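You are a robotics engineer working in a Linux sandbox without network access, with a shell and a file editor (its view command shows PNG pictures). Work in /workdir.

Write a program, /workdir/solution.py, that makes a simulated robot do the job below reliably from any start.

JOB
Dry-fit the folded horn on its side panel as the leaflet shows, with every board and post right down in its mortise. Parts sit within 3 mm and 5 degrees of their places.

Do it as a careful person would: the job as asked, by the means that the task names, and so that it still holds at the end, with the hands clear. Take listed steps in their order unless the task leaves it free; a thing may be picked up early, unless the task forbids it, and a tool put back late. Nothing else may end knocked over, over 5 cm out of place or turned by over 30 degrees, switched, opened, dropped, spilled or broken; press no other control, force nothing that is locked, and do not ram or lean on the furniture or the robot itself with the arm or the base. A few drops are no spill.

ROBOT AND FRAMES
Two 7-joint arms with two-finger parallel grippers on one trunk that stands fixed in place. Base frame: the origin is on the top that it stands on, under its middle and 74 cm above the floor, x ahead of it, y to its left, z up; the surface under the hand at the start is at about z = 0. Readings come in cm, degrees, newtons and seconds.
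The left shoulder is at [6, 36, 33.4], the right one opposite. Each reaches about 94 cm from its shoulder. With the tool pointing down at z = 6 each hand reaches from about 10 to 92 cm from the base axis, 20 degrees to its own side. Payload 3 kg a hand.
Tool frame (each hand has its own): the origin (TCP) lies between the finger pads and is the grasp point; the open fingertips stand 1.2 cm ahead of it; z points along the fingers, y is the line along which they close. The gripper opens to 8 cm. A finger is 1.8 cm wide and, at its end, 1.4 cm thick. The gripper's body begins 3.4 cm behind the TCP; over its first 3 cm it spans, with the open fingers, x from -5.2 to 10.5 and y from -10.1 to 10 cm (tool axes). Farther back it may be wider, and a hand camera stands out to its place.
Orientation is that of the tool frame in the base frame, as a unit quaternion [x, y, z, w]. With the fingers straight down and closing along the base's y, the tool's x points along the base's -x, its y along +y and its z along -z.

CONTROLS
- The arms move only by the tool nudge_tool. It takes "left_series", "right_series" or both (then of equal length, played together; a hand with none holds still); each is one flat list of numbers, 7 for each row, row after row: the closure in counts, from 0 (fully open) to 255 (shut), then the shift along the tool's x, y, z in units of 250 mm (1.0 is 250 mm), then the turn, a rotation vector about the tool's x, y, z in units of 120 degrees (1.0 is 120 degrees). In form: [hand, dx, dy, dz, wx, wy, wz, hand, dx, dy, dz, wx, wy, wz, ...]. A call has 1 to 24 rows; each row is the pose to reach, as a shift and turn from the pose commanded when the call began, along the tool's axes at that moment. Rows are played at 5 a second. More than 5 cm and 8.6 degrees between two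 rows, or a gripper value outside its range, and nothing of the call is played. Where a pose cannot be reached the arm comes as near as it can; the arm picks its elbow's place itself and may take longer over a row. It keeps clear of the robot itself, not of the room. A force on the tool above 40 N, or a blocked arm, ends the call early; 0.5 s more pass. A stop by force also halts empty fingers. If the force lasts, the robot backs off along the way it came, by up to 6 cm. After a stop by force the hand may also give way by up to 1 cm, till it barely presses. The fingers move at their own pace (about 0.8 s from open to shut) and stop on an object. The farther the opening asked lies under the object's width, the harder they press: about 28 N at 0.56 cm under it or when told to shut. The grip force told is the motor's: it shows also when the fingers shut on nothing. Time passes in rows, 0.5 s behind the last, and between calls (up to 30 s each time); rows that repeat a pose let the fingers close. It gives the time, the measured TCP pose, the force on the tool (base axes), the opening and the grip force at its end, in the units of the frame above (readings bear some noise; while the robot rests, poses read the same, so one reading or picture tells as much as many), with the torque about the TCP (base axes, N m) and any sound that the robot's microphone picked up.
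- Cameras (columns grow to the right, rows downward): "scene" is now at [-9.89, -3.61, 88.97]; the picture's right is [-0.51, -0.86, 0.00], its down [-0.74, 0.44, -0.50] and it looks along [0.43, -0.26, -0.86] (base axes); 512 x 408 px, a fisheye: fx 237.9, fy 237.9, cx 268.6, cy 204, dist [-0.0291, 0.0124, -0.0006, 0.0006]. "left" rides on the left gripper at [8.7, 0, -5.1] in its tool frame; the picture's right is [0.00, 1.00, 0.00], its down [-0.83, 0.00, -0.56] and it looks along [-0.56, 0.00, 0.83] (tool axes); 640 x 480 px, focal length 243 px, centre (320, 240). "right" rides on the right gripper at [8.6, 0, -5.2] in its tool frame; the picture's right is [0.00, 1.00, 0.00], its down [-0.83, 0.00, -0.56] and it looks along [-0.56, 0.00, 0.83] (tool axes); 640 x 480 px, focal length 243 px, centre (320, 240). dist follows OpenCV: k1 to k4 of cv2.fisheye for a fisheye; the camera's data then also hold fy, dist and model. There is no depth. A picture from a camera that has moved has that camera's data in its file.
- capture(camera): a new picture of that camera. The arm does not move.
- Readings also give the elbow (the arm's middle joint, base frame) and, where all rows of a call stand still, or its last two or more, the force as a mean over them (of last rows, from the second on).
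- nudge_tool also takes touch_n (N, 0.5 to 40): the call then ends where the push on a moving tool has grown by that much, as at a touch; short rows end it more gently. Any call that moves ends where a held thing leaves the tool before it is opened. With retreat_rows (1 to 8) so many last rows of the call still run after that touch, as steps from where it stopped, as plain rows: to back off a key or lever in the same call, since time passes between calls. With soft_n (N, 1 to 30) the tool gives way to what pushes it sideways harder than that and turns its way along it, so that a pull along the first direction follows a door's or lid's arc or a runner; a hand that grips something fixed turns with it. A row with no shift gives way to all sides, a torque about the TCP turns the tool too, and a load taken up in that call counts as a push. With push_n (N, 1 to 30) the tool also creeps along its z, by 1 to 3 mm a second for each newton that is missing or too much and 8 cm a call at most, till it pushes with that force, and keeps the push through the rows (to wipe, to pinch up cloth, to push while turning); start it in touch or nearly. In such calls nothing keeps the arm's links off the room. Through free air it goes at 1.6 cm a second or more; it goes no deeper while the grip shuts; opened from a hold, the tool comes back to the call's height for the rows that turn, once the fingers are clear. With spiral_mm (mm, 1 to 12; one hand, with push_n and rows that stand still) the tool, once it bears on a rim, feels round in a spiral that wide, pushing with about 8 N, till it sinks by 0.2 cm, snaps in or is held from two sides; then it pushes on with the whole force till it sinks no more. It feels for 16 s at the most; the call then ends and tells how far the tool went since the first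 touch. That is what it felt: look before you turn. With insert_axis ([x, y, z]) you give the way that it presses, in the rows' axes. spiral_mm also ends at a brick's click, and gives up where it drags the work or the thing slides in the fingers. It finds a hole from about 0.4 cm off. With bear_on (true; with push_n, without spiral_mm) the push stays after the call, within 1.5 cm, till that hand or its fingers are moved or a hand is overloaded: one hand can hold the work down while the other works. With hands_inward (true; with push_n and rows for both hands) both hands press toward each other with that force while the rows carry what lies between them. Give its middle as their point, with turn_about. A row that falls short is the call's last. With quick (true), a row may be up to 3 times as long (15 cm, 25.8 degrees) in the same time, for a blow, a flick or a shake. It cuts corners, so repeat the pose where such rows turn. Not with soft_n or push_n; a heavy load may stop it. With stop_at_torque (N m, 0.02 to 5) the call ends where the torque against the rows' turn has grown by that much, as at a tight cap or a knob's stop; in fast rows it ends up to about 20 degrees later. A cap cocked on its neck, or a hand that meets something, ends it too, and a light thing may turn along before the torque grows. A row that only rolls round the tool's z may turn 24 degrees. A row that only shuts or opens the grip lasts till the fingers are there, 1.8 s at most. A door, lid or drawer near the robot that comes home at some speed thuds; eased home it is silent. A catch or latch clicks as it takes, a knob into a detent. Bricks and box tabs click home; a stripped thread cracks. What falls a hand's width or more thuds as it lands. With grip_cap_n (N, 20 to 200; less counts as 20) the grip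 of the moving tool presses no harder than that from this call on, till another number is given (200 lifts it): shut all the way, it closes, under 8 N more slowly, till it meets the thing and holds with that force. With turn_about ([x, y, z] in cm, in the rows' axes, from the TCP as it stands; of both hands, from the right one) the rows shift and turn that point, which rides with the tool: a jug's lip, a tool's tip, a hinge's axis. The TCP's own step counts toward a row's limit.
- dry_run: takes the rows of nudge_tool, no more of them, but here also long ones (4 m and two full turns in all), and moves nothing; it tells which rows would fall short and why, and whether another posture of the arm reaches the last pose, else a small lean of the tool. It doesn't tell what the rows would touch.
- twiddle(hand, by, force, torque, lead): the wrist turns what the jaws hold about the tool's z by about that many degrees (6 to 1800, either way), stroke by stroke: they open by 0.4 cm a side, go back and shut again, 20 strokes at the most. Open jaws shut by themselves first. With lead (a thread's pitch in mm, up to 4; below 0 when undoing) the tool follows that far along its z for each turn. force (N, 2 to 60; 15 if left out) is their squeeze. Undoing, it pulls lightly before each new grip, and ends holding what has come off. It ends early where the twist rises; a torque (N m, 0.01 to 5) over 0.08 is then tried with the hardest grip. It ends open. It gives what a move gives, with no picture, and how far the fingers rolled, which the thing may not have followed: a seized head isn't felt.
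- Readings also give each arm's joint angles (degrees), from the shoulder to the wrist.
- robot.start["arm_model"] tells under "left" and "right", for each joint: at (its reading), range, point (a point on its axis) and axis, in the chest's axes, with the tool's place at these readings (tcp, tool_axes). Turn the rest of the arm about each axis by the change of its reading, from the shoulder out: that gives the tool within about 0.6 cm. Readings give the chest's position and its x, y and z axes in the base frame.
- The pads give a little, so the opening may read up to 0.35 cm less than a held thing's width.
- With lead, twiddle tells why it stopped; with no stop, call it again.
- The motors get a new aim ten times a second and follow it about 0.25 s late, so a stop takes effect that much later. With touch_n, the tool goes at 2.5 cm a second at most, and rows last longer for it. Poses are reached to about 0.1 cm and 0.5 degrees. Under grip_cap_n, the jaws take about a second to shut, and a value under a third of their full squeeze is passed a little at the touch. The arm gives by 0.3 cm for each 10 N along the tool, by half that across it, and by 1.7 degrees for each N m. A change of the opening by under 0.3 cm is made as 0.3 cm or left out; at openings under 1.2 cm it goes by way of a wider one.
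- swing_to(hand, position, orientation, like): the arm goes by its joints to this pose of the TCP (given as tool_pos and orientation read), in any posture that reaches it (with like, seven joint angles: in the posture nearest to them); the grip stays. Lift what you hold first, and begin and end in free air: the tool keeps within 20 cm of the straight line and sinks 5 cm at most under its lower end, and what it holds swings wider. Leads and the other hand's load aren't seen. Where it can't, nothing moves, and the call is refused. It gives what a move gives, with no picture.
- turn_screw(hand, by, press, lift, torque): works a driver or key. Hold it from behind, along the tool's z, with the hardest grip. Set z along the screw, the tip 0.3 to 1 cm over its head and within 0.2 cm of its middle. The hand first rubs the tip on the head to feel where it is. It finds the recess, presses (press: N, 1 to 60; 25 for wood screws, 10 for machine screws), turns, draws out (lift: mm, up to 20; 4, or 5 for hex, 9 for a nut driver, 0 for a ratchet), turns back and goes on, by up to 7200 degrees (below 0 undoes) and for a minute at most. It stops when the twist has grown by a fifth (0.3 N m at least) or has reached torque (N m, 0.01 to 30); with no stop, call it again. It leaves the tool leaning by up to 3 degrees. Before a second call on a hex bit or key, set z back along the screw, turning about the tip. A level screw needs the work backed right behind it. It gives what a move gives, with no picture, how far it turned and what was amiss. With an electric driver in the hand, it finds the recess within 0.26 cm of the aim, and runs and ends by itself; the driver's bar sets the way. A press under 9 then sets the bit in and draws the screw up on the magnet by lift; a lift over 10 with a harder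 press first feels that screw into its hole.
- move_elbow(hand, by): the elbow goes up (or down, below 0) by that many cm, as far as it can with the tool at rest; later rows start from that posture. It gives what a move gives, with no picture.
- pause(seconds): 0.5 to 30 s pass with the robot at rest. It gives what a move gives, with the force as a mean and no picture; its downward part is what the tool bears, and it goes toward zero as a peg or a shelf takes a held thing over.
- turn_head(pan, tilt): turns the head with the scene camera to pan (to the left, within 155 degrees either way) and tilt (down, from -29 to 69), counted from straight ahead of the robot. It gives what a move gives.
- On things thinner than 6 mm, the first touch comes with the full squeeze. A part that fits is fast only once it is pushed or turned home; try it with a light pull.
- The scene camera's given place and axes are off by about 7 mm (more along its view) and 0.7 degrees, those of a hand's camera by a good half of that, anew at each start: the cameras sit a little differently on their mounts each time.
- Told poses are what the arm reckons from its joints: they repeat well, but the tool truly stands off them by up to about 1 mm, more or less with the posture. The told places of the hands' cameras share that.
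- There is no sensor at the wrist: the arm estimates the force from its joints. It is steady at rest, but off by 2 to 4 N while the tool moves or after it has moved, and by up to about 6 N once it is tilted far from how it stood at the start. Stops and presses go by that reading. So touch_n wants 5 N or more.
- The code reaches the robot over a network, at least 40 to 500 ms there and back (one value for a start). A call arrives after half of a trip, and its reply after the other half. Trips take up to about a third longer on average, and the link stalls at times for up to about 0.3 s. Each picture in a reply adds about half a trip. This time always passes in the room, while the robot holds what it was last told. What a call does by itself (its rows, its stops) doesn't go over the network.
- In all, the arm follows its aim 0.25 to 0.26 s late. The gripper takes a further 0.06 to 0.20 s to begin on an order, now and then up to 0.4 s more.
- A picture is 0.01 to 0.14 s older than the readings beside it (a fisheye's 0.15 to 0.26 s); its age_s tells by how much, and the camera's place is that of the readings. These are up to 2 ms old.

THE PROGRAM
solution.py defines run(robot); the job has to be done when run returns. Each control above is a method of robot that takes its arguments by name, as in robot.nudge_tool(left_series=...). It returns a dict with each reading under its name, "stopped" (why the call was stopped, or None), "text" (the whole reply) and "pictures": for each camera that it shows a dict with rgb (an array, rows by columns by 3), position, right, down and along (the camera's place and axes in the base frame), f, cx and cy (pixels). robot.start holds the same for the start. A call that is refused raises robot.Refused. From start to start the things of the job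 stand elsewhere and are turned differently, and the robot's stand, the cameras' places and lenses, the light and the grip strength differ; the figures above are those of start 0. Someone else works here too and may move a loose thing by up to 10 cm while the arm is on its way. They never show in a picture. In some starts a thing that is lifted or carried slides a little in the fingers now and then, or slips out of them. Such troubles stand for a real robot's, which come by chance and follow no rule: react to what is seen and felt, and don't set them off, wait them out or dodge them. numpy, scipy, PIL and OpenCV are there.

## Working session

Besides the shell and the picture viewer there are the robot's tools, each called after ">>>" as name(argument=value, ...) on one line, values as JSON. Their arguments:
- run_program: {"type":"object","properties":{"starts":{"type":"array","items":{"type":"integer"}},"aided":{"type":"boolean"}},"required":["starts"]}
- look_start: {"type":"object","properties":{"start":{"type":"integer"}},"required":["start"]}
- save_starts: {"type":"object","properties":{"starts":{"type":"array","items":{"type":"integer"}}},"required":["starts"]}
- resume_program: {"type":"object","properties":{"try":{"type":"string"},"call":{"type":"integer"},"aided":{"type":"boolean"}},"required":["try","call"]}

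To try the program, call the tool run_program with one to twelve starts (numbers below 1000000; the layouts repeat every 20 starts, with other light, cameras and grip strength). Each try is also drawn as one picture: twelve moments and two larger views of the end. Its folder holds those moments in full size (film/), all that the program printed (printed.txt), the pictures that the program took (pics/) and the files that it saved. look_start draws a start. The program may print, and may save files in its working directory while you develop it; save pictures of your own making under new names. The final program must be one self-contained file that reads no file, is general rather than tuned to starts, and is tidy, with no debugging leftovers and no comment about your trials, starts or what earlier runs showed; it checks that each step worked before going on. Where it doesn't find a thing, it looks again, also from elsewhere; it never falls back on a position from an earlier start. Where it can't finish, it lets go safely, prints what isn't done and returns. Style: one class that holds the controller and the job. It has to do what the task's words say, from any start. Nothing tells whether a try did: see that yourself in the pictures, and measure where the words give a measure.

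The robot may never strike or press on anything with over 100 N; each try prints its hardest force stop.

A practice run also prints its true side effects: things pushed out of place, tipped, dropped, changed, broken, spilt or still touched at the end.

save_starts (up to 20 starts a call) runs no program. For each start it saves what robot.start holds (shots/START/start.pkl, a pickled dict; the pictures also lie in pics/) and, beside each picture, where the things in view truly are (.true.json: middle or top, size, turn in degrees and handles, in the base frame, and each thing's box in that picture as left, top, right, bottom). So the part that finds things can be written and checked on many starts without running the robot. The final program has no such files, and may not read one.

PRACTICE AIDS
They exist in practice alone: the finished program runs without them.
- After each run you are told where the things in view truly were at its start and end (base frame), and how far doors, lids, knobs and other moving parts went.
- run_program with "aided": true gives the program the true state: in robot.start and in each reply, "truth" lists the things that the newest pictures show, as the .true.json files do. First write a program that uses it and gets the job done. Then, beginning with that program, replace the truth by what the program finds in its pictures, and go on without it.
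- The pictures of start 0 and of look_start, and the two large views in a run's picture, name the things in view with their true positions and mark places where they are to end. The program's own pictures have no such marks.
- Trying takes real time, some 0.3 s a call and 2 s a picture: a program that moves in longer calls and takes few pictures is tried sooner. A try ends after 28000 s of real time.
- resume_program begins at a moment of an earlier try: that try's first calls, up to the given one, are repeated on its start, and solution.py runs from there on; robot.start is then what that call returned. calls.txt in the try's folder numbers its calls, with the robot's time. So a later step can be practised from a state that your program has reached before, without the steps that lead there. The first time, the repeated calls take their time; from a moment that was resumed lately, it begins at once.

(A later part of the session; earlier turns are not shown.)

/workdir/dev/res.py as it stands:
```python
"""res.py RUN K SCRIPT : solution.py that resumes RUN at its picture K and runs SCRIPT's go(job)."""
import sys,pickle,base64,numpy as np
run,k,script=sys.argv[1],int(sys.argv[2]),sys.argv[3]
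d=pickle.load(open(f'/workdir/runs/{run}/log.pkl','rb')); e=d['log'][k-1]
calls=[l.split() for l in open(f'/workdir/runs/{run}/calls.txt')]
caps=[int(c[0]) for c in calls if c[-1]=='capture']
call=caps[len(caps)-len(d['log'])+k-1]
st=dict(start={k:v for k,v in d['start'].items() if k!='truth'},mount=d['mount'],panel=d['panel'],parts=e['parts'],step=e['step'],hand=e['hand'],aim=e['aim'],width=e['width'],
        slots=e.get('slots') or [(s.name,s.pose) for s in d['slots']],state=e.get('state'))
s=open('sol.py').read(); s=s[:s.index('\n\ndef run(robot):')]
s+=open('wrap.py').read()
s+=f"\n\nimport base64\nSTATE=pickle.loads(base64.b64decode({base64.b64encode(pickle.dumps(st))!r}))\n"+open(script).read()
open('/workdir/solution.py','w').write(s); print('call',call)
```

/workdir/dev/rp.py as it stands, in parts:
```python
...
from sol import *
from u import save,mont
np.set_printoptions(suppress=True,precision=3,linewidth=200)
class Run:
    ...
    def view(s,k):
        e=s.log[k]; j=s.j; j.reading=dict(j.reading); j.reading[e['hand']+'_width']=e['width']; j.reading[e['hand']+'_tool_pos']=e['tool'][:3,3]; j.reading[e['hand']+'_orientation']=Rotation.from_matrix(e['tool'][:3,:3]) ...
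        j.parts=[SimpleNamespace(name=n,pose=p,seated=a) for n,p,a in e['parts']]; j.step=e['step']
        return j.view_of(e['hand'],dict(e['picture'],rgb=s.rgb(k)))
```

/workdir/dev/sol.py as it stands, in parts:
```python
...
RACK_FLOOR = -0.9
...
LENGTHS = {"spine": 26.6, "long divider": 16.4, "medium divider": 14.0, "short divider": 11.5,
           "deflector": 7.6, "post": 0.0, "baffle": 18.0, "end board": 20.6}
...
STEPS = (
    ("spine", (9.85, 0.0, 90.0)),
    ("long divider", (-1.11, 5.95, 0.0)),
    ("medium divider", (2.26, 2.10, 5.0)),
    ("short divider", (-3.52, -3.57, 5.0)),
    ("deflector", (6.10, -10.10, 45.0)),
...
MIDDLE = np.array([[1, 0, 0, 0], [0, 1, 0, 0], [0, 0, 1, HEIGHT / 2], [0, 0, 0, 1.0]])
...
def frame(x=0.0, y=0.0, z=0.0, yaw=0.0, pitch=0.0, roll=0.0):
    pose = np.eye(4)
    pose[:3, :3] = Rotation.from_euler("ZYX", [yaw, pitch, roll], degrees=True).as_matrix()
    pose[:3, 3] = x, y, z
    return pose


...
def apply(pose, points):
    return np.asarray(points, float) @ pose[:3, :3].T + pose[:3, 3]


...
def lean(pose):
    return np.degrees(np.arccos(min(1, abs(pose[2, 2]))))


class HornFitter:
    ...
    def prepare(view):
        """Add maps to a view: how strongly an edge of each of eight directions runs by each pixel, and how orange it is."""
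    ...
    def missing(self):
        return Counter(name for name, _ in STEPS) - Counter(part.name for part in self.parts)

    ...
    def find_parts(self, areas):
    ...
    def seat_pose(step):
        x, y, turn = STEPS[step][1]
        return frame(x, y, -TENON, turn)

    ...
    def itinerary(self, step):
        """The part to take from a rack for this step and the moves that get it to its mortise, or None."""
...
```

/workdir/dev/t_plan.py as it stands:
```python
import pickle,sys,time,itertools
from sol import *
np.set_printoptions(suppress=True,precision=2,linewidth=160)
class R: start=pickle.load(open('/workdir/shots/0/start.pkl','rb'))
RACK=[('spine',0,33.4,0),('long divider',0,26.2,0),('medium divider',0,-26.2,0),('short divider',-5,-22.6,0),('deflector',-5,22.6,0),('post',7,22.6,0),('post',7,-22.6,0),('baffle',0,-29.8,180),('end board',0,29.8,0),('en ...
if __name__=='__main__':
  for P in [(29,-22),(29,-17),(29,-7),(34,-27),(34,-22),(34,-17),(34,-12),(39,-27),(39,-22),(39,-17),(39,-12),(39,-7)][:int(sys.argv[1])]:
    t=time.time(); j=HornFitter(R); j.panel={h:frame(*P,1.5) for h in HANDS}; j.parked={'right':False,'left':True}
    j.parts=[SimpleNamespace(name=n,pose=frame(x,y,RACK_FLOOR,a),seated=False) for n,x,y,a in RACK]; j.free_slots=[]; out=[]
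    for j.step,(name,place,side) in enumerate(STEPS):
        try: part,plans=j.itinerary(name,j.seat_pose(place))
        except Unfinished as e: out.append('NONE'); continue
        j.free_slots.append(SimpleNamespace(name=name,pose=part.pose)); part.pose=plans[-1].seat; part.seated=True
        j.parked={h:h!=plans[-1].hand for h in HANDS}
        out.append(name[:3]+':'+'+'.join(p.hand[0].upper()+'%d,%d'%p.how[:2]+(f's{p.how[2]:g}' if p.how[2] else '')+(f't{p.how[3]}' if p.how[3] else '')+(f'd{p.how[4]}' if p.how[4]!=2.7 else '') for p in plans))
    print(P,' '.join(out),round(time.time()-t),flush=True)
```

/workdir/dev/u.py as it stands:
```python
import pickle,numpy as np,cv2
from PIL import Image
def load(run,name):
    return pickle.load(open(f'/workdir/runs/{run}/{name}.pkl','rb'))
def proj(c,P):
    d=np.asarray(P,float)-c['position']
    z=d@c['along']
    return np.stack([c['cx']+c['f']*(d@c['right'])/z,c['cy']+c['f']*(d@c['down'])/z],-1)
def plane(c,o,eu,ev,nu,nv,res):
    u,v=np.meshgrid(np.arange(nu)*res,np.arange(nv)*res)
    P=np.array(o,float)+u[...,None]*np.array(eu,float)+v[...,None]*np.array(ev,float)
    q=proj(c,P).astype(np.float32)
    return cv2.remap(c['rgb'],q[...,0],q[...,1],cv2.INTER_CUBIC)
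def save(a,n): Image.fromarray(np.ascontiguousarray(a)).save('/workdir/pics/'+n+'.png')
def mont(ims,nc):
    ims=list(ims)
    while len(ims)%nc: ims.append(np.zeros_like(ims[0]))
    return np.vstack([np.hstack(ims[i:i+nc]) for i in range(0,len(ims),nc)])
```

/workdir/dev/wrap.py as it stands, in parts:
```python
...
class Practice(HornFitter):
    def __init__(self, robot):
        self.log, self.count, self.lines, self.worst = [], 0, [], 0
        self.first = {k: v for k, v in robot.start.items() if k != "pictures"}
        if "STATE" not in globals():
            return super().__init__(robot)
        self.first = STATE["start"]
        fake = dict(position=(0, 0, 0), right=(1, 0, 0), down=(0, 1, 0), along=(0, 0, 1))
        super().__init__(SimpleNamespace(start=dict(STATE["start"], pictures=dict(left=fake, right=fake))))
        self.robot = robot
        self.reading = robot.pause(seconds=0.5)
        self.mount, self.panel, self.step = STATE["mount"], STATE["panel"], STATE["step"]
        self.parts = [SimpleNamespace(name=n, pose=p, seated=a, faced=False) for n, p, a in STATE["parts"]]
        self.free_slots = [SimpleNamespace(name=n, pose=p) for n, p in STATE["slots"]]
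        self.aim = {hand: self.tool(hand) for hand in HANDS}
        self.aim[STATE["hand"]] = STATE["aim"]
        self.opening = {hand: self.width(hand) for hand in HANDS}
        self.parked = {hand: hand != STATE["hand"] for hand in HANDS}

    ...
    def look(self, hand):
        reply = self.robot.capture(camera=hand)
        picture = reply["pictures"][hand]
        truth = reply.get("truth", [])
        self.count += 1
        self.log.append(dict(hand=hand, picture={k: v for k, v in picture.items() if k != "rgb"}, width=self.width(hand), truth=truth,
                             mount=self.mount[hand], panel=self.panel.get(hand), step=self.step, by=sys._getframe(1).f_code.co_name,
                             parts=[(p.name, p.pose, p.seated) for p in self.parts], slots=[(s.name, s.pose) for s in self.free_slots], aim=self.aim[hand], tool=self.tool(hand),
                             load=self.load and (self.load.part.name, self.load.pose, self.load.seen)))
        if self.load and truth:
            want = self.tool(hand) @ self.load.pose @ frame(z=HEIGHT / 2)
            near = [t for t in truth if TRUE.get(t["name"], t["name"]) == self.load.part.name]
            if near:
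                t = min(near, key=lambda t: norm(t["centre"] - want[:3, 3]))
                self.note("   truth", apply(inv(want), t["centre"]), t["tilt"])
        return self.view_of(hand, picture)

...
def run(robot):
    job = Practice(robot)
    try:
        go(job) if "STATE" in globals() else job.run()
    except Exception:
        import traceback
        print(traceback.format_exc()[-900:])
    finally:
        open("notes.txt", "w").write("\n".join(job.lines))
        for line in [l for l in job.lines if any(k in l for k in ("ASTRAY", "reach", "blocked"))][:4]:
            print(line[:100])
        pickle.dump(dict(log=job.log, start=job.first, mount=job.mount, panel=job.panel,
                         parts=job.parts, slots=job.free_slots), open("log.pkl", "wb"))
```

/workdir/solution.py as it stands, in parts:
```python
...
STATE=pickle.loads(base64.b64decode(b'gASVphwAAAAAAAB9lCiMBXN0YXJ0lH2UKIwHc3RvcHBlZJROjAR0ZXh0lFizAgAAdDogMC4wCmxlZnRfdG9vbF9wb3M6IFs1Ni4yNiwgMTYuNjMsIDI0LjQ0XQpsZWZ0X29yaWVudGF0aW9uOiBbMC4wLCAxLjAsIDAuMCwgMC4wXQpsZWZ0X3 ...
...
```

```bash
cd /workdir/dev; sed -n 900,1422p sol.py
```

```text
        return np.array(list(itertools.product(np.linspace(-half, half, 2 + int(half / 0.45)), (-0.3, 0.3),
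                                               np.linspace(trim, HEIGHT - trim, 9))))

    @staticmethod
    def girth(name):
        return 2 * POST_RADIUS if name == "post" else THICKNESS

    @staticmethod
    def ground(points):
        """The height of the bench, or of what is fixed to it, under each point (panel frame)."""
        return np.max([np.where((np.abs(points[..., :2] - middle) < half).all(-1), top, -PANEL_SIZE[2])
                       for middle, half, top in PLATFORMS], 0)

    def touches(self, points, part, margin):
        """Whether any of the points (panel frame) comes within the margin of a part."""
        local = apply(inv(part.pose), points)
        if part.name == "post":
            local[:, 0], local[:, 1] = norm(local[:, :2], axis=1) * 0.72, 0
        return any(((local > low) & (local < high)).all(1).any() for low, high in self.solids(part.name, margin))

    def hits(self, points, margin, but):
        return any(self.touches(points, part, margin) for part in self.parts if part is not but)

    def free_above(self, part, pose):
        """Whether the part can be lifted straight up from this pose, or lowered into it."""
        points = apply(pose, self.bulk(part.name, 0.45))
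        return not self.hits(np.vstack([points + (0, 0, lift) for lift in np.arange(0.6, 10, 1.1)]), 0.2, part)

    @staticmethod
    def fingers(opening):
        return FINGERS + np.sign(FINGERS) * (0, opening / 2, 0)

    def gripper_fits(self, part, tool, opening, short=0.0):
        """Whether the gripper at this pose (panel frame) keeps off everything else; its fingers may stop `short` of their depth."""
        body, fingers = apply(tool, BODY), apply(tool @ frame(z=-short), self.fingers(opening))
        body = body[body[:, 2] < max(apply(other.pose, self.bulk(other.name))[:, 2].max() for other in self.parts) + 1]
        return not (self.hits(fingers, 0.06, part) or self.hits(body, 0.3, part)
                    or (fingers[:, 2] < self.ground(fingers)).any() or (body[:, 2] < self.ground(body) + 0.8).any())

    def room_to_open(self, part, pose, grasp):
        """The widest opening with which the gripper takes or leaves a part at this pose without touching anything."""
        if self.touches(apply(part.pose @ grasp, UNDERSIDE), part, 0.3):
            return None
        openings = (self.girth(part.name) + 2 * gap for gap in FINGER_GAPS)
        return next((opening for opening in openings if self.gripper_fits(part, pose @ grasp, opening)), None)

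    def can_carry(self, hand, start, goal, load):
        """Whether the arm gets from start to goal with a load (points in the tool's frame), clear of both arms and the wall."""
        path = self.route(hand, aloft(start), aloft(goal), load)
        swept = np.vstack([apply(pose, load) for pose in path])
        return (all(norm(swept[:, :2] - arm.shoulder, axis=1).min() > 12 for arm in self.arms.values())
                and self.intrusion(apply(inv(self.panel[hand]), swept)) < 1 and all(self.reachable(hand, pose) for pose in path[::4]))

    def plans(self, part, source, target, hands=HANDS, allowed=lambda grasp: True):
        """Ways to carry a part from source to target (panel frame), the most comfortable first."""
        name, ends = part.name, (source, target)
        if not all(self.free_above(part, pose) for pose in ends):
            return
        if name == "post":
            turns, flips, offsets = range(0, 360, 30), range(0, 360, 30), (0,)
        else:
            turns, flips = (0, 180), (0,) if name == "baffle" and target[2, 3] > RACK_FLOOR + 0.15 else (0, 180)
            offsets = [s for s in np.arange(-4, 4.1, 0.5) if abs(s) <= LENGTHS[name] / 2 - SHOULDER + 0.25]

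        @functools.cache
        def strain(hand, end, turn, offset, tilt):
            tool = self.panel[hand] @ ends[end] @ self.grasp_pose(turn, offset, tilt)
            radius = self.polar(hand, tool[:3, 3])[0]
            if not 27.5 - 0.25 * tilt < radius < 81:
                return np.inf
            return abs(self.wrist_roll(hand, tool)) / 150 + max(0, radius - 72) / 4

        @functools.cache
        def within_reach(hand, end, *how):
            tool = self.panel[hand] @ ends[end] @ self.grasp_pose(*how, 2.2)
            return self.reachable(hand, tool) and self.reachable(hand, aloft(tool))

        @functools.cache
        def opening(end, *how):
            grasp = self.grasp_pose(*how)
            return (end or allowed(grasp)) and self.room_to_open(part, ends[end], grasp)

        options = []
        for hand, turn, flip, offset, tilt in itertools.product(hands, turns, flips, offsets, (0, 10, 15, 20, 25)):
            ways = (0, turn, offset, tilt), (1, (turn + flip) % 360, offset, tilt)
            swing = abs((numbers(inv(source) @ target)[3] + flip + 180) % 360 - 180)
            cost = (sum(strain(hand, *way) for way in ways) + tilt / 6 + abs(offset) * (0.4 + LENGTHS[name] / 25)
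                    + swing / 60 + 0.5 * self.parked[hand])
            if cost < np.inf:
                options += [(cost + 4 * (GRIP_DEPTHS[0] - depth), hand, flip, depth, ways) for depth in GRIP_DEPTHS]
        for cost, hand, flip, depth, ways in sorted(options):
            if not all(within_reach(hand, *way) and opening(*way, depth) for way in ways):
                continue
            grasp, seat = self.grasp_pose(*ways[0][1:], depth), target @ frame(yaw=flip)
            if self.can_carry(hand, *(self.panel[hand] @ pose @ grasp for pose in (source, seat)), apply(inv(grasp), self.corners(name))):
                yield SimpleNamespace(hand=hand, grasp=grasp, turn=ways[0][1], depth=depth, seat=seat, cost=cost,
                                      openings=[opening(*way, depth) for way in ways],
                                      how=(ways[0][1], flip, *ways[0][2:], depth))

    @staticmethod
    def corners(name):
        half = max(LENGTHS[name] / 2, POST_RADIUS)
        return np.array([(x, 0, z) for x in np.linspace(-half, half, 5) for z in (0, HEIGHT)])

    @staticmethod
    def seat_pose(step):
        x, y, turn = STEPS[step][1]
        return frame(x, y, -TENON, turn)

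    def open_steps(self):
        return [step for step in range(len(STEPS)) if all(part.seat != step for part in self.parts)]

    def slots_for(self, name):
        """The racks' slots that are large enough for a part."""
        return [slot.pose for slot in self.slots if (slot.name == "post") == (name == "post") and LENGTHS[slot.name] >= LENGTHS[name]]

    def itinerary(self, step):
        """The part to take from a rack for this step and the moves that get it to its mortise, or None."""
        name, target = STEPS[step][0], self.seat_pose(step)
        waiting = [part for part in self.parts if part.name == name and part.seat is None and not part.stray
                   and (name != "baffle" or part.faced)]
        twins = [self.seat_pose(other) for other in self.open_steps() if other != step and STEPS[other][0] == name]
        choices = []
        for part in waiting:
            plan = next(self.plans(part, part.pose, target), None)
            if plan:
                rest = [next(self.plans(twin, twin.pose, seat), None)
                        for twin, seat in zip([twin for twin in waiting if twin is not part], twins)]
                choices.append((plan.cost + sum(other.cost if other else 20 for other in rest), part, [plan]))
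        for part, slot in itertools.product([] if choices else waiting, self.slots_for(name)):
            for first in itertools.islice(self.plans(part, part.pose, slot), 4):
                second = next(self.plans(part, first.seat, target), None)
                if second:
                    choices.append((first.cost + second.cost, part, [first, second]))
        return min(choices, key=lambda choice: choice[0])[1:] if choices else None

    # ---------------------------------------------------------------- handling

    def close_in(self, part, plan):
        """Slide the fingers over a part's top and shut them; tell whether they have it."""
        hand, pose = plan.hand, self.panel[plan.hand] @ part.pose
        tool, up = pose @ plan.grasp, pose[:3, 2]
        if (self.move(hand, [raised(tool, plan.depth + back, up) for back in (8, 4, 2)])
                and self.move(hand, [raised(tool, plan.depth, up)], step=0.5, touch_n=10)):
            self.grip(hand, plan.openings[0])
            if self.move(hand, [tool], step=0.5, touch_n=12):
                self.grip(hand, 0.0)
                if abs(self.width(hand) - self.girth(part.name)) < 0.25:
                    return True
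        self.withdraw(hand, plan.openings[0], up)
        return False

    def take_up(self, part, hand):
        """Note how the part sits in the shut fingers; for one from a rack, the rack's floor tells more than the picture."""
        view = self.look(hand)
        felt = inv(view.tool) @ self.panel[hand] @ part.pose
        spread, trust = ((0.1, 0.2, 0.4, 1.0, 2.0), (0, 1, 1, 1, 1)) if part.stray else ((0.05, 0.1, 0.1, 0.5, 0.3), (0, 1, 0, 1, 0))
        change, _ = self.in_hand(part, hand, view, felt, spread)
        felt, seen = self.slid(felt, *change * trust * (1, 1, 1, part.name != "post", 1)), self.slid(felt, *change)
        self.load = SimpleNamespace(part=part, hand=hand, felt=felt, seen=seen, pose=felt, drop=0.0, swing=0.0)

    def take(self, part, plan):
        """Grip a standing part."""
        self.engage(plan.hand)
        self.opening[plan.hand] = self.girth(part.name) + 2 * FINGER_GAPS[0]
        part.pose = at_height(self.inspect(part, plan.hand, plan.turn), part.pose[2, 3])
        if not self.close_in(part, plan):
            raise Astray
        self.take_up(part, plan.hand)

    def check_load(self):
        """See that the part is still in the fingers, and follow it where it has slid or swung."""
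        load = self.load
        if self.width(load.hand) < self.girth(load.part.name) / 2:
            self.load = None
            raise Astray
        (_, _, drop, _, swing), share = self.in_hand(
            load.part, load.hand, self.look(load.hand), load.seen, (0.04, 0.03, 2.0, 0.2, 3.0),
            (load.drop, load.swing), np.arange(-3.6, 0.1, 0.15))
        if share > 0.25:
            load.drop, load.swing = drop * (min(drop, load.drop) < -0.3), swing * (abs(swing) > 0.9)
            load.pose = self.slid(load.felt, 0, 0, load.drop, 0, load.swing)
        return swing * np.sign(load.pose[1, 1])

    def side_step(self, part, seat):
        """A shift that keeps the part off its neighbours on the way down to its seat."""
        points = apply(seat, self.bulk(part.name, 0.15))
        shifts = (0, 0, 0), (-0.7, 0, 0), (0.7, 0, 0), (0, 0.7, 0), (0, -0.7, 0)
        return next((shift for shift in shifts if not self.hits(points + shift, 0.55, part)), shifts[0])

    def bring(self, seat):
        """Carry the part over everything else, and down till its foot is just above the seat's rim."""
        load = self.load
        hand, outline = load.hand, apply(load.pose, self.corners(load.part.name))
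        aside, seat = frame(*self.panel[hand][:3, :3] @ self.side_step(load.part, seat)), self.panel[hand] @ seat
        goal = aside @ seat @ inv(load.pose)
        height = self.panel[hand][2, 3] + HEIGHT - TENON + SLIDE_ROOM + (goal[2, 3] - seat[2, 3])
        if not self.move(hand, [raised(self.aim[hand], 4.5)], step=0.6, rest=0):
            self.check_load()
        over_start, over_goal = at_height(self.aim[hand], max(height, self.aim[hand][2, 3])), at_height(goal, height)
        rows = (self.rows(self.aim[hand], [over_start], 4.8) + [over_start]
                + self.rows(over_start, self.route(hand, over_start, over_goal, outline), 4.8, 8.3) + [over_goal]
                + self.rows(over_goal, [raised(goal, TENON + 3.0)], 4.8))
        arrived = self.cruise(hand, rows + rows[-1:])
        for _ in range(3):
            self.check_load()
            if not arrived:
                raise Unfinished(f"the way of the {load.part.name} is blocked")
            tool = seat @ inv(load.pose)
            if self.move(hand, [raised(aside @ tool, TENON + 0.9), raised(tool, TENON + 0.4)], step=0.5, touch_n=12):
                break

    def insert(self, seat):
        """Feel the tenon into its slot and press it home; returns how high its foot came to stand, or None."""
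        load = self.load
        hand, way, in_rack = load.hand, 1, seat[2, 3] < RACK_FLOOR + 0.15
        seat = self.panel[hand] @ seat
        self.check_load()
        for along, across in sorted(TRIALS, key=lambda trial: in_rack and trial[0] != 0):
            aim = seat @ frame(way * along, across)
            self.move(hand, [raised(aim @ inv(load.pose), TENON + 0.3)], step=0.3, rest=2)
            lag = 0.7 * numbers(inv(aim) @ self.tool(hand) @ load.pose)
            tool = aim @ frame(-lag[0], -lag[1], 0, -lag[3]) @ inv(load.pose)
            self.move(hand, [raised(tool, TENON + 0.15)])
            self.move(hand, [raised(tool, -0.45)], step=0.15, rest=3, touch_n=22)
            pitch = self.check_load()
            height = (inv(seat) @ self.tool(hand) @ load.pose)[2, 3]
            self.note("insert", way * along, across, numbers(inv(seat) @ self.tool(hand) @ load.pose), self.reading[hand + "_wrist_force"])
            if height < 0.22:
                return height
            if (along, across) == TRIALS[0] and pitch < 0:
                way = -1
            self.move(hand, [raised(self.tool(hand), TENON + 0.5)], step=0.3)
        return None

    def withdraw(self, hand, opening, way=(0, 0, 1)):
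        """Open the fingers where they are and draw them clear."""
        self.move(hand, [self.tool(hand)])
        self.grip(hand, opening)
        if self.load and self.load.hand == hand:
            self.load = None
        self.move(hand, [raised(self.aim[hand], 4.5, way)], step=0.6, rest=0)
        self.move(hand, [aloft(raised(self.aim[hand], 3, way))], rest=0)

    def put(self, plan):
        """Set the held part into the plan's slot or mortise and see that it stands; one that won't go in is put back."""
        part, hand = self.load.part, plan.hand
        self.note("plan", part.name, hand, plan.how)
        self.bring(plan.seat)
        height = self.insert(plan.seat)
        if height is None and not part.stray:
            self.bring(part.pose)
            self.insert(part.pose)
        self.withdraw(hand, plan.openings[1 if height is not None or part.stray else 0])
        if height is None:
            raise Astray
        in_rack = plan.seat[2, 3] < RACK_FLOOR + 0.15
        part.pose, part.stray = raised(plan.seat, min(height, 0.0) * in_rack), False
        part.seat = None if in_rack else self.open_steps()[0]
        if np.abs(numbers(inv(part.pose) @ self.inspect(part, hand, plan.turn))[:3]).max() > 0.45:
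            raise Astray

    # ---------------------------------------------------------------- strays
< truncated lines 264-267 >
...ddle = (part.pose @ MIDDLE)[:3, 3]
        if any(how == other and norm(middle - place) < 0.8 for other, place in self.tried):
            return False
        self.tried.append((how, middle))
        return True

    def targets(self, part):
        """Where a stray part can go: its mortise if its turn has come, or a rack."""
        step = self.open_steps()[0]
        due = STEPS[step][0] == part.name and (part.name != "baffle" or part.faced)
        return [self.seat_pose(step)] * due + sorted(self.slots_for(part.name), key=lambda slot: -abs(slot[1, 3]))

    def move_standing(self, part):
        """Carry off a stray part that can be gripped by its top as it stands."""
        if lean(part.pose) > 50 or (part.name != "post" and part.pose[2, 1] > 0.08):
            return False
        if part.name == "baffle":
            self.face_baffle(part)
        for target in self.targets(part):
            for plan in itertools.islice(self.plans(part, part.pose, target), 12):
                if self.untried(part, "take", plan.hand, plan.turn, round(plan.grasp[0, 3] / 2)):
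                    self.take(part, plan)
                    self.put(plan)
                    return True
        return False

    def pinches(self, part, pose):
        """Ways to pinch a part that lies at this pose by its edges, and to hold it up for the other hand."""
        name, spots = part.name, []
        tips = 0.1 - self.girth(name) / 2
        if name != "post":
            spots.append((frame(LENGTHS[name] / 2 - 0.85, tips, HEIGHT / 2, roll=-90), HEIGHT - 2 * TENON, (0, 180)))
        if LENGTHS[name] < FULL_OPENING:
            spots.append((frame(0, tips, 1.9, roll=-90) @ frame(yaw=90), LENGTHS[name] or 2 * POST_RADIUS, (180,)))
        if not self.free_above(part, pose):
            return
        for tilt, flip, (spot, width, turns) in itertools.product((0, 12, -12, 24, -24), (0, 180), spots):
            for turn, hand in itertools.product(turns, sorted(HANDS, key=lambda hand: abs(self.arms[hand].shoulder[1] - (self.panel[hand] @ pose)[1, 3]))):
                lying = turned(pose, 0, 0, 0, 0, flip)
                grasp = spot @ frame(pitch=tilt) @ frame(z=1.2 + 0.9 * np.tan(np.radians(abs(tilt))), yaw=turn) @ DOWN
                tool, opening = self.panel[hand] @ lying @ grasp, min(FULL_OPENING, width + 1.0)
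                air = frame(*HAND_OVER, 180 * (hand == "right"), 0, 45) @ frame(-spot[0, 3] / 2) @ inv(MIDDLE)
                if (all(self.reachable(hand, one) for one in (tool, aloft(tool), air @ grasp))
                        and self.gripper_fits(part, lying @ grasp, opening, 0.35)
                        and self.can_carry(hand, tool, air @ grasp, apply(inv(grasp), self.corners(name)))):
                    yield SimpleNamespace(hand=hand, lying=lying, grasp=grasp, width=width, opening=opening,
                                          air=inv(self.panel[hand]) @ air, how=(hand, flip, turn, width))

    def move_lying(self, part):
        """Pinch a lying part up with one hand, and pass it to the other, which sets it down upright."""
        for pinch in self.pinches(part, part.pose) if lean(part.pose) > 50 else ():
            giver = KDTree(apply(pinch.grasp, np.vstack([BODY, self.fingers(pinch.width)])))

            def apart(grasp):
                return giver.query(apply(grasp, np.vstack([BODY[::3], self.fingers(3.0)])), distance_upper_bound=1.9)[0].min() > 1.9

            plans = (next(self.plans(part, pinch.air, target, [self.other(pinch.hand)], apart), None) for target in self.targets(part))
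            plan = next(filter(None, plans), None)
            if plan and self.untried(part, "pinch", *pinch.how):
                self.pinch_up(part, pinch)
                self.take_over(part, pinch, plan)
                self.put(plan)
                return True
        return False

    def pinch_up(self, part, pinch):
        hand = pinch.hand
        self.note("pinch", part.name, pinch.how)
        self.engage(hand)
        self.opening[hand], part.pose = FULL_OPENING, pinch.lying
        x, y, z = (part.pose @ pinch.grasp)[:3, 3]
        yaw = numbers(part.pose @ pinch.grasp @ DOWN)[3]
        poses = [self.viewpoint(hand, *apply(frame(x, y, yaw=yaw), (0, aside, 0))[:2], max(z + 10, 13), yaw, 10) for aside in (4, -4, 0)]
        views = [self.look(hand) for pose in poses if pose is not None and self.travel(hand, pose)]
        pose, share = self.locate(part, views, (0.3, 0.3, 0.3, 1.5, 1.5, 2)) if views else (None, 0)
        self.note("near", numbers(inv(part.pose) @ pose), share)
        if share < 0.45:
            raise Astray
        part.pose = pinch.lying = pose
        tool, up = self.panel[hand] @ pose @ pinch.grasp, (self.panel[hand] @ pose)[:3, 1]
        self.opening[hand] = pinch.opening
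        above = raised(tool, self.girth(part.name) + 0.7, up)
        self.travel(hand, at_height(above, self.aim[hand][2, 3]))
        if self.move(hand, [above], step=0.5, rest=2, touch_n=10):
            tool = frame(*0.7 * (self.aim[hand] - self.tool(hand))[:3, 3]) @ tool
            self.move(hand, [raised(tool, self.girth(part.name) + 0.3, up)])
            self.move(hand, [tool], step=0.2, rest=2, touch_n=8)
        short = (self.tool(hand) - tool)[:3, 3] @ up
        if short < 0.45:
            self.move(hand, [self.tool(hand)])
            self.grip(hand, 0.0)
        self.note("pinched", short, self.width(hand))
        if short >= 0.45 or abs(self.width(hand) - pinch.width) > 0.25:
            self.withdraw(hand, pinch.opening)
            raise Astray
        held = inv(self.tool(hand)) @ self.panel[hand] @ pose
        self.load = SimpleNamespace(part=part, hand=hand, pose=held)
        self.move(hand, [raised(self.aim[hand], 8)], step=0.6)
        if abs(self.width(hand) - pinch.width) < 0.25:
            self.travel(hand, self.panel[hand] @ pinch.air @ inv(held), CARRY_HEIGHT + 3, apply(held, self.corners(part.name)), 3.0)
        if abs(self.width(hand) - pinch.width) > 0.25:
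            self.load = None
            raise Astray
        part.pose = inv(self.panel[hand]) @ self.tool(hand) @ held

    def take_over(self, part, pinch, plan):
        """Grip a part that the other hand holds up; if that fails, it is laid down again."""
        hand, giver = plan.hand, pinch.hand
        self.opening[hand], self.parked[hand] = FULL_OPENING / 2, False
        poses = [self.panel[hand] @ part.pose @ frame(0, aside, 11) @ self.grasp_pose(plan.turn, 0, 15) for aside in (-5, 0)]
        views = [self.look(hand) for pose in poses if self.travel(hand, pose)]
        held, pivot = part.pose, frame(*pinch.grasp[:3, 3])
        sags = [SimpleNamespace(name=part.name, pose=held @ pinch.grasp @ frame(pitch=sag) @ inv(pinch.grasp)) for sag in range(-12, 13, 3)]
        self.parts.remove(part)
        fits = [self.locate(sag, views, (0.4, 0.4, 0.3, 2, 1.5, 1), (8, 5, 3, 2)) for sag in sags] if views else [(held, 0)]
        self.parts.append(part)
        part.pose, share = max(fits, key=lambda fit: fit[1])
        self.note("in air", numbers(inv(held) @ part.pose), share)
        if share > 0.4 and self.close_in(part, plan):
            self.withdraw(giver, pinch.opening, (self.panel[giver] @ part.pose)[:3, 1])
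            self.park(giver)
            self.take_up(part, hand)
            return
        self.park(hand)
        tool = self.panel[giver] @ pinch.lying @ inv(self.load.pose)
        self.travel(giver, raised(tool, 8), CARRY_HEIGHT + 3, apply(self.load.pose, self.corners(part.name)), 3.0)
        self.move(giver, [tool], step=0.5, touch_n=8)
        self.withdraw(giver, pinch.opening)
        raise Astray

    def stand_up(self, part):
        """Straddle the top of a leaning board and tip it up about its foot."""
        x, y, z, yaw, pitch, roll = numbers(part.pose)
        if part.name == "post" or not 4.5 < roll < 50:
            return False
        opening = (THICKNESS + 1.2 * np.sin(np.radians(roll))) / np.cos(np.radians(roll)) + 0.9
        upright, reach = frame(x, y, z - THICKNESS / 2 * np.sin(np.radians(roll)), yaw, pitch), LENGTHS[part.name] / 2 - 0.5
        for offset, turn, hand in itertools.product(sorted(np.linspace(-reach, reach, 15), key=abs), (0, 180), sorted(HANDS, key=self.parked.get)):
            grasp = self.grasp_pose(turn, offset, 0, TENON * (abs(offset) > reach - 1.5))
            point = grasp[:3, 3] - (0, 0, 0.5)
            tools = [frame(*apply(frame(x, y, z, yaw, pitch, roll * share), point) - apply(upright, point)) @ upright @ grasp
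                     for share in (1, 0.67, 0.33)] + [upright @ grasp]
            if (all(self.gripper_fits(part, tool, opening) for tool in tools)
                    and all(self.reachable(hand, self.panel[hand] @ tool) for tool in (tools[0], tools[-1], raised(tools[0], 10)))
                    and self.untried(part, "stand", round(offset / 3))):
                self.note("stand up", part.name, hand, offset, turn, opening)
                tools = [self.panel[hand] @ tool for tool in tools]
                self.engage(hand)
                self.opening[hand] = opening
                if (self.travel(hand, raised(tools[0], 3), CARRY_HEIGHT) and self.move(hand, tools[:1], step=0.4, touch_n=10)
                        and self.move(hand, tools[1:] + [raised(tools[-1], -0.5)], step=0.25, rest=3, touch_n=12)):
                    self.grip(hand, 0.0)
                    self.move(hand, [raised(tools[-1], -0.75)], step=0.1, rest=2, touch_n=8)
                self.withdraw(hand, opening)
                return True
        return False

    def drag(self, part):
        """Draw a lying part with the fingertips to where it can be pinched."""
        if lean(part.pose) < 50 or not self.free_above(part, part.pose):
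            return False
        points = apply(part.pose, self.bulk(part.name, 0.45))
        rim = points[np.isin(self.bulk(part.name, 0.45)[:, 2], (0.45, HEIGHT - 0.45))]
        spots = [(0, 0)] if part.name == "post" else [(0, 0), (0, 2), (0, -2), (2.5, 0), (-2.5, 0), (0, 3.2), (0, -3.2)]
        for distance, bearing in itertools.product((3, 5, 8, 12, 18), range(0, 360, 45)):
            way = frame(yaw=bearing)[:3, 0]
            steps = [way * step for step in np.arange(1, distance + 1.1, 1.0)]
            if (any(self.hits(points + step + (0, 0, 0.5), 0.1, part) or self.intrusion(points + step) > 1
                    or (self.ground(rim + step) > np.maximum(rim[:, 2] + 0.3, self.ground(rim))).any() for step in steps)
                    or not next(self.pinches(part, raised(part.pose, distance, way)), None)):
                continue
            for (x, z), tilt, turn, hand in itertools.product(spots, (0, 15), range(0, 360, 45), sorted(HANDS, key=self.parked.get)):
                tip = apply(part.pose, (x, self.girth(part.name) / 2, HEIGHT / 2 + z))
                tools = [frame(*tip + step, turn, tilt) @ frame(z=1.5) @ DOWN for step in (0, steps[len(steps) // 2], steps[-1])]
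                if (all(self.reachable(hand, self.panel[hand] @ tool) and self.gripper_fits(part, tool, 0.0) for tool in tools)
                        and self.reachable(hand, aloft(self.panel[hand] @ tools[0]))):
                    if not self.untried(part, "drag", bearing):
                        break
                    self.note("drag", part.name, hand, distance, bearing, x, z, tilt, turn)
                    start = self.panel[hand] @ tools[0]
                    self.engage(hand)
                    self.opening[hand] = 0.0
                    self.travel(hand, raised(start, 9), CARRY_HEIGHT)
                    self.move(hand, [raised(start, -1.5)], step=0.5, touch_n=7)
                    self.move(hand, [raised(self.aim[hand], distance + 1, self.panel[hand][:3, :3] @ way)], step=max(0.3, (distance + 1) / 22), push_n=10)
                    self.aim[hand] = self.tool(hand)
                    self.withdraw(hand, 0.0)
                    return True
        return False

    # ---------------------------------------------------------------- the job

    def do_step(self):
        """Take the next step's part from its rack to its mortise, if there is a way."""
        step = self.open_steps()[0]
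        for part in self.parts:
            if part.name == STEPS[step][0] == "baffle" and not (part.faced or part.stray):
                self.face_baffle(part)
        part, plans = self.itinerary(step) or (None, [])
        for plan in plans:
            self.take(part, plan)
            self.put(plan)
        return bool(plans)

    def tidy(self):
        """Do one thing that brings a stray part nearer to its place, if there is one."""
        strays = sorted((part for part in self.parts if part.stray), key=lambda part: -(part.pose @ MIDDLE)[2, 3])
        return any(action(part) for action in (self.move_standing, self.move_lying, self.stand_up, self.drag) for part in strays)

    def assemble(self):
        """Go through the steps, and take stock after each mishap and at the end."""
        further_looks = [(STATIONS[1], 0.0), (STATIONS[0], -8.0), (STATIONS[0], 8.0), (STATIONS[1], 0.0)]
        self.take_stock(STATIONS[0])
        for _ in range(MOST_MOVES):
            if not self.open_steps():
                return
            try:
                if not self.tidy():
                    if not (self.missing() and further_looks) and self.do_step():
                        if self.open_steps():
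                            continue
                    elif further_looks:
                        self.take_stock(*further_looks.pop(0))
                        continue
                    else:
                        break
            except Astray:
                self.note("ASTRAY")
                for hand in HANDS:
                    if not self.parked[hand]:
                        self.move(hand, [aloft(self.aim[hand])], step=1.0, touch_n=12)
            self.take_stock(STATIONS[0])
        raise Unfinished("no way was found to go on" + "".join(f", the {name} is not in sight" for name in self.missing()))

    def let_go(self):
        """Set down whatever is still held, and take both hands away."""
        if self.load:
            hand = self.load.hand
            self.move(hand, [at_height(self.aim[hand], 2.0)], step=0.5, touch_n=8)
            self.withdraw(hand, min(FULL_OPENING, self.width(hand) + 2 * FINGER_GAPS[-1]))
        for hand in HANDS:
            self.park(hand)

    def run(self):
        try:
            rough = self.find_panel()
            for hand in sorted(HANDS, key=self.parked.get):
                self.calibrate(hand, rough)
            self.assemble()
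            print("All boards and posts are down in their mortises.")
        except (Unfinished, self.robot.Refused) as trouble:
            print(f"Stopped: {trouble}. Not fitted: {', '.join(STEPS[step][0] for step in self.open_steps())}.")
        self.let_go()


def run(robot):
    HornFitter(robot).run()
```

```bash
cd /workdir/dev; python3 - <<'PY'
s=open('wrap.py').read()
s=s.replace('''        self.mount, self.panel, self.step = STATE["mount"], STATE["panel"], STATE["step"]
        self.parts = [SimpleNamespace(name=n, pose=p, seated=a, faced=False) for n, p, a in STATE["parts"]]
        self.free_slots = [SimpleNamespace(name=n, pose=p) for n, p in STATE["slots"]]
''','''        self.mount, self.panel = STATE["mount"], STATE["panel"]
        self.parts = [SimpleNamespace(**p) for p in STATE["parts"]]
        self.slots = [SimpleNamespace(name=n, pose=p) for n, p in STATE["slots"]]
''')
s=s.replace('''panel=self.panel.get(hand), step=self.step, by=''','''panel=self.panel.get(hand), by=''')
s=s.replace('''parts=[(p.name, p.pose, p.seated) for p in self.parts], slots=[(s.name, s.pose) for s in self.free_slots], aim''','''parts=[dict(vars(p)) for p in self.parts], slots=[(s.name, s.pose) for s in self.slots], aim''')
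s=s.replace('''load=self.load and (self.load.part.name, self.load.pose, self.load.seen)))''','''load=self.load and (self.load.part.name, self.load.pose, getattr(self.load, "seen", None))))''')
s=s.replace("parts=job.parts, slots=job.free_slots)","parts=job.parts, slots=job.slots)")
s=s.replace("if self.load and truth:","if self.load and truth and self.load.hand == hand:")
open('wrap.py','w').write(s)

open('old.py','w').write('''from sol import *
def parts_of(e):
    out=[]
    for p in e['parts']:
        if isinstance(p,dict): out.append(dict(p)); continue
        n,pose,seated=p; seat=None
        if seated:
            seat=min((k for k in range(10) if STEPS[k][0]==n),key=lambda k:norm((HornFitter.seat_pose(k)-pose)[:2,3]))
        out.append(dict(name=n,pose=pose,seat=seat,stray=False,faced=False))
    return out
def slots_of(d):
    first=next(e for e in d['log'] if len(e['parts'])==10)
    return [(p['name'],p['pose']) for p in parts_of(first)]
''')
s=open('res.py').read()
s=s.replace("import sys,pickle,base64,numpy as np","import sys,pickle,base64,numpy as np\nfrom old import parts_of,slots_of")
s=s.replace("parts=e['parts'],step=e['step'],","parts=parts_of(e),").replace("slots=e.get('slots') or [(s.name,s.pose) for s in d['slots']],state=e.get('state'))","slots=e['slots'] if 'step' not in e else slots_of(d))")
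open('res.py','w').write(s)
s=open('rp.py').read()
s=s.replace("from u import save,mont","from u import save,mont\nfrom old import parts_of,slots_of")
s=s.replace("j.parts=[SimpleNamespace(name=n,pose=p,seated=a) for n,p,a in e['parts']]; j.step=e['step']","j.parts=[SimpleNamespace(**p) for p in parts_of(e)]")
open('rp.py','w').write(s)
s=open('t_plan.py').read()
s=s.replace("j.parts=[SimpleNamespace(name=n,pose=frame(x,y,RACK_FLOOR,a),seated=False) for n,x,y,a in RACK]; j.free_slots=[]; out=[]","j.parts=[SimpleNamespace(name=n,pose=frame(x,y,RACK_FLOOR,a),seat=None,stray=False,faced=True) for n,x,y,a in RACK]; j.slots=[SimpleNamespace(name=p.name,pose=p.pose) for p in j.parts]; out=[]")
s=s.replace("""for j.step,(name,place,side) in enumerate(STEPS):
        try: part,plans=j.itinerary(name,j.seat_pose(place))
        except Unfinished as e: out.append('NONE'); continue
        j.free_slots.append(SimpleNamespace(name=name,pose=part.pose)); part.pose=plans[-1].seat; part.seated=True""","""for step,(name,place) in enumerate(STEPS):
        got=j.itinerary(step)
        if not got: out.append('NONE'); continue
        part,plans=got; part.pose=plans[-1].seat; part.seat=step""")
open('t_plan.py','w').write(s)
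PY
sed -n 1160,1170p sol.py; nproc; time python3 t_plan.py 12; cat det.py | tail -40
```

```text
            raise Astray

    # ---------------------------------------------------------------- strays

    def untried(self, part, *how):
        """Whether this way of handling a part has not yet been tried where it lies; from now on it counts as tried."""
        middle = (part.pose @ MIDDLE)[:3, 3]
        if any(how == other and norm(middle - place) < 0.8 for other, place in self.tried):
            return False
        self.tried.append((how, middle))
        return True
2
(29, -22) spi:R0,0 lon:L0,0 med:R0,0s-0.5t15d1.9 sho:R0,0s-2.5t25d1.5 def:L180,0 pos:R60,0 pos:L330,0t25d2.3 baf:R180,180s-3.5+L180,0s-0.5 end:R0,0s-1.5 end:L0,0s-0.5 4
(29, -17) spi:R0,0 lon:L0,0 med:R0,0s-4t10d2.3 sho:L180,0s3.5 def:L0,180s-1 pos:R60,30t10 pos:L330,0t15d2.3 baf:R180,180s-2.5t10d2.3+L180,0s-2.5 end:R0,0s-1t10d1.9 end:L0,0s-1 5
(29, -7) spi:R0,0 lon:R0,0 med:L0,0s-0.5 sho:L180,0s3 def:R0,0 pos:R60,0 pos:L300,0 baf:L180,0s-1 end:R0,0 end:L180,0s-0.5 2
(34, -27) spi:R0,0 lon:R0,0s-0.5 med:R0,0 sho:R0,0s-0.5t15d2.3 def:R0,0 pos:R60,0 pos:L300,0 baf:R180,180+L180,0 end:L0,0 end:R0,0t10d1.9 3
(34, -22) spi:R0,0 lon:R0,0 med:R0,0s-0.5 sho:R0,0s-1.5t15d2.3 def:R0,0 pos:R60,0 pos:L300,0 baf:R180,180+L180,0 end:R0,0 end:L0,0 4
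(34, -17) spi:R0,0 lon:R0,0 med:R0,0s-2 sho:L0,0s-0.5 def:L0,0 pos:R60,0 pos:L300,0 baf:R180,180s-1+L180,0 end:R0,0 end:L0,0 5
(34, -12) spi:R0,0 lon:R0,0 med:L0,0 sho:L0,0s-0.5 def:L0,0 pos:R60,0 pos:L300,0 baf:R180,180s-2.5+L180,0 end:L0,0 end:R0,0s-1.5 5
(39, -27) spi:R0,0 lon:R0,0 med:R0,0 sho:R0,0s-1 def:R0,0 pos:R60,0 pos:L300,0 baf:R180,180+L180,0 end:L0,0 end:R0,0 4
(39, -22) spi:R0,0 lon:R0,0 med:R0,0 sho:R0,0s-2 def:R0,0 pos:R60,0 pos:L300,0 baf:R180,180+L180,0 end:L0,0 end:R0,0 5
(39, -17) spi:R0,0 lon:R0,0 med:R0,0 sho:R0,0s-3 def:R0,0 pos:R60,0 pos:L300,0 baf:R0,0s-3.5 end:R0,0 end:R0,0 2
(39, -12) spi:R0,0 lon:R0,0 med:R0,0 sho:L0,0 def:L0,0 pos:L300,0 pos:R30,0 baf:R0,0 end:R0,0 end:R0,0 1
(39, -7) spi:R0,0 lon:R0,0 med:R0,0 sho:L0,0 def:L0,0 pos:L300,0 pos:R30,0 baf:R0,0 end:R0,0 end:R0,0 1
                    scores = self.face_support(views, name, poses)
                    guesses.append((scores.max(), name, poses[scores.argmax()]))
        return sorted(guesses, key=lambda guess: -guess[0])

    def face_support(self, views, name, poses):
        corners = self.outline(name, 0)
        lengths = norm(corners - np.roll(corners, -1, 0), axis=1)
        weights = np.sqrt(lengths) * (lengths > 1)
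        total = 0
        for view in views:
            near = np.sign((poses[:, :3, 1] * (view.eye[:3, 3] - poses[:, :3, 3])).sum(1))
            face = corners @ poses[:, :3, :3].swapaxes(1, 2) + (poses[:, :3, 3] + near[:, None] * THICKNESS / 2 * poses[:, :3, 1])[:, None]
            total += self.support(view, face, np.roll(face, -1, 1), 8) @ weights
        return total / weights.sum() / len(views)

TRUE = {"spine board": "spine", "deflector board": "deflector", "baffle board": "baffle", "beech brace post": "post"}
def scene(run,ks):
    r=Run(run,D); r.verbose=False; j=r.j; views=[]
    for k in ks:
        v=r.view(k); h=r.log[k]['hand']; v.eye=inv(j.panel[h])@v.camera; v.spot=(inv(j.panel[h])@v.tool)[:2,3]; v.maps=j.edge_maps(v); views.append(v)
    truth={}
    for k in ks:
        for t in r.log[k]['truth']:
            n=TRUE.get(t['name'],t['name'])
            if n in LENGTHS: truth[(n,tuple(np.round(np.array(t['centre'])/2)))]=(n,apply(inv(j.panel[h]),t['centre']),t['yaw'],t['tilt'])
    return r,j,h,views,list(truth.values())
if __name__=='__main__':
  for run,ks,names in (('011_start15',(26,27,28),('long divider','end board')),('011_start2',(75,76,77),('end board',)),('012_start40',(76,77,78),('end board',)),('012_start48',(69,70,71),('baffle',)),('012_start48',(82,83,84),('end board',))):
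    r,j,h,views,truth=scene(run,ks)
    t=time.time(); E=list(j.straight_edges(views)); t1=time.time()-t
    G=j.board_guesses(views,names); print(run,len(E),round(t1,1),len(G),round(time.time()-t-t1,1),[(n,c.round(1),y,tl) for n,c,y,tl in truth if n in names])
    j.parts=[p for p in j.parts if p.name not in names]
    seen=[]
    for sc,n,p in G:
        c=(p@MIDDLE)[:3,3]
        if any(m==n and norm(c-q)<0.5 for m,q in seen): continue
        seen.append((n,c))
        part=SimpleNamespace(name=n,pose=p); pose,sh=j.locate(part,views,h,(0.5,0.5,0.5,3,3,5),(4,3,2))
        print('  ',n,round(sc,2),numbers(p@MIDDLE).round(1),numbers(pose@MIDDLE).round(1),round(sh,2))
        if len(seen)>=3*len(names)+1: break
real	0m42.063s
user	0m42.185s
sys	0m0.032s
```

```bash
cd /workdir/dev; cat > t_find.py <<'PY'
import sys,time
from rp import *
TRUE = {"spine board": "spine", "deflector board": "deflector", "baffle board": "baffle", "beech brace post": "post"}
def areas_of(r,groups):
    return [[r.j.prepare(r.view(k)) for k in g] for g in groups]
def report(r,ks):
    j=r.j; truth={}
    for k in ks:
        h=r.log[k]['hand']
        for t in r.log[k]['truth']:
            n=TRUE.get(t['name'],t['name'])
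            if n in LENGTHS: truth[(n,tuple(np.round(np.array(t['centre'])/2)))]=(n,apply(inv(j.panel[h]),t['centre']),t['yaw'],t['tilt'])
    out=[]
    for p in j.parts:
        c=(p.pose@MIDDLE)[:3,3]; near=[t for t in truth.values() if t[0]==p.name]
        if not near: out.append(p.name[:3]+':?'); continue
        t=min(near,key=lambda t:norm(t[1]-c)); e=norm(t[1]-c)
        if e>0.3 or p.stray: out.append(f"{p.name[:3]}:{'S' if p.stray else ''} err {(c-t[1]).round(2)} lean {lean(p.pose):.0f}/{t[3]}")
    return out
if __name__=='__main__':
  for run in sys.argv[1:]:
    r=Run(run); r.verbose=False
    ks=[k for k in range(1,len(r.log)) if len(r.log[k]['parts'])<10 and k>10 and r.log[k]['panel'] is not None]
    print(run,[(k,r.log[k]['hand'][0],r.log[k]['by'][:6],len(r.log[k]['parts'])) for k in range(1,24)] if run==sys.argv[1] else '')
    break
PY
python3 t_find.py 012_start40; ls /workdir/runs
```

```text
012_start40 [(1, 'r', 'find_p', 0), (2, 'r', 'calibr', 0), (3, 'r', 'calibr', 0), (4, 'r', 'calibr', 0), (5, 'r', 'calibr', 0), (6, 'r', 'calibr', 0), (7, 'r', 'look_a', 0), (8, 'r', 'look_a', 0), (9, 'r', 'look_a', 0), (10, 'l', 'calibr', 5), (11, 'l', 'calibr', 5), (12, 'l', 'calibr', 5), (13, 'l', 'calibr', 5), (14, 'l', 'calibr', 5), (15, 'l', 'look_a', 5), (16, 'l', 'look_a', 5), (17, 'l', 'look_a', 5), (18, 'l', 'inspec', 10), (19, 'l', 'take', 10), (20, 'l', 'check_', 10), (21, 'l', 'check_', 10), (22, 'l', 'check_', 10), (23, 'l', 'check_', 10)]
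002_start1
003_start0
004_start0
005_start0
006_start0
007_start0
007_start2
008_start11
008_start15
008_start16
008_start2
008_start3
008_start4
008_start5
008_start7
009_start15
010_start11
010_start3
010_start4
010_start7
011_start15
011_start2
011_start23
011_start24
011_start27
011_start31
012_start40
012_start41
012_start42
012_start43
012_start44
012_start45
012_start46
012_start47
012_start48
012_start49
013_start43
014_start2
```

```bash
cd /workdir/dev; python3 - <<'PY'
s=open('t_find.py').read()
s=s[:s.index("if __name__")]+'''def groups_of(r):
    out=[]
    for k in range(1,len(r.log)):
        if r.log[k]['by'].startswith('look_a'):
            if out and out[-1][-1]==k-1 and r.log[k-1]['hand']==r.log[k]['hand'] and len(out[-1])<4: out[-1].append(k)
            else: out.append([k])
    return out
if __name__=='__main__':
  for run in sys.argv[1:]:
    r=Run(run); r.verbose=len(sys.argv)==2; G=groups_of(r)[:2]
    t=time.time(); A=areas_of(r,G); r.j.parts=[]; r.j.find_parts(A)
    print(run,G,dict(r.j.missing()),report(r,sum(G,[])),round(time.time()-t,1),flush=True)
'''
open('t_find.py','w').write(s)
PY
python3 t_find.py 012_start40; python3 t_find.py 012_start4{1,2,3,4,5,6,7,8,9}
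```

```text
found end board [-0.075 29.852  3.494 -0.044 -0.131 -0.023] 0.9113110539845758
found deflector [-5.075 22.628  3.47   0.025 -0.105 -0.286] 0.9102564102564102
found spine [  -0.076   33.442    3.487 -179.992   -0.03     0.177] 0.9069212410501193
found long divider [ -0.06   26.214   3.505 179.992   0.126   0.545] 0.8906942392909897
found end board [   0.147  -33.361    3.536 -179.991    0.126    0.799] 0.8882758620689655
found baffle [   0.153  -29.725    3.539 -179.939   -0.004    0.182] 0.8774373259052924
found medium divider [  0.136 -26.091   3.532   0.086   0.085   0.493] 0.8186195826645265
found post [  7.142 -22.512   3.549   4.595  -0.556  -0.085] 0.7983367983367984
found short divider [ -4.887 -22.532   3.505   0.03    0.165  -0.03 ] 0.7943262411347518
found post [ 6.965 22.611  3.427  0.498 -0.2   -0.223] 0.7751479289940828
012_start40 [[7, 8, 9], [15, 16, 17]] {} [] 13.3
012_start41 [[7, 8, 9], [15, 16, 17]] {'medium divider': 1} [] 12.4
012_start42 [[7, 8, 9], [15, 16, 17]] {'deflector': 1} [] 13.2
012_start43 [[7, 8, 9], [15, 16, 17]] {} [] 14.0
012_start44 [[7, 8, 9], [15, 16, 17]] {'spine': 1} [] 15.6
012_start45 [[7, 8, 9], [15, 16, 17]] {} [] 13.6
012_start46 [[7, 8, 9], [15, 16, 17]] {} [] 12.1
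012_start47 [[7, 8, 9], [15, 16, 17]] {'deflector': 1, 'baffle': 1} ['end: err [ 0.31  0.11 -0.14] lean 0/0'] 14.1
012_start48 [[7, 8, 9], [15, 16, 17]] {} [] 13.9
012_start49 [[7, 8, 9], [15, 16, 17]] {'baffle': 1} [] 14.8
```

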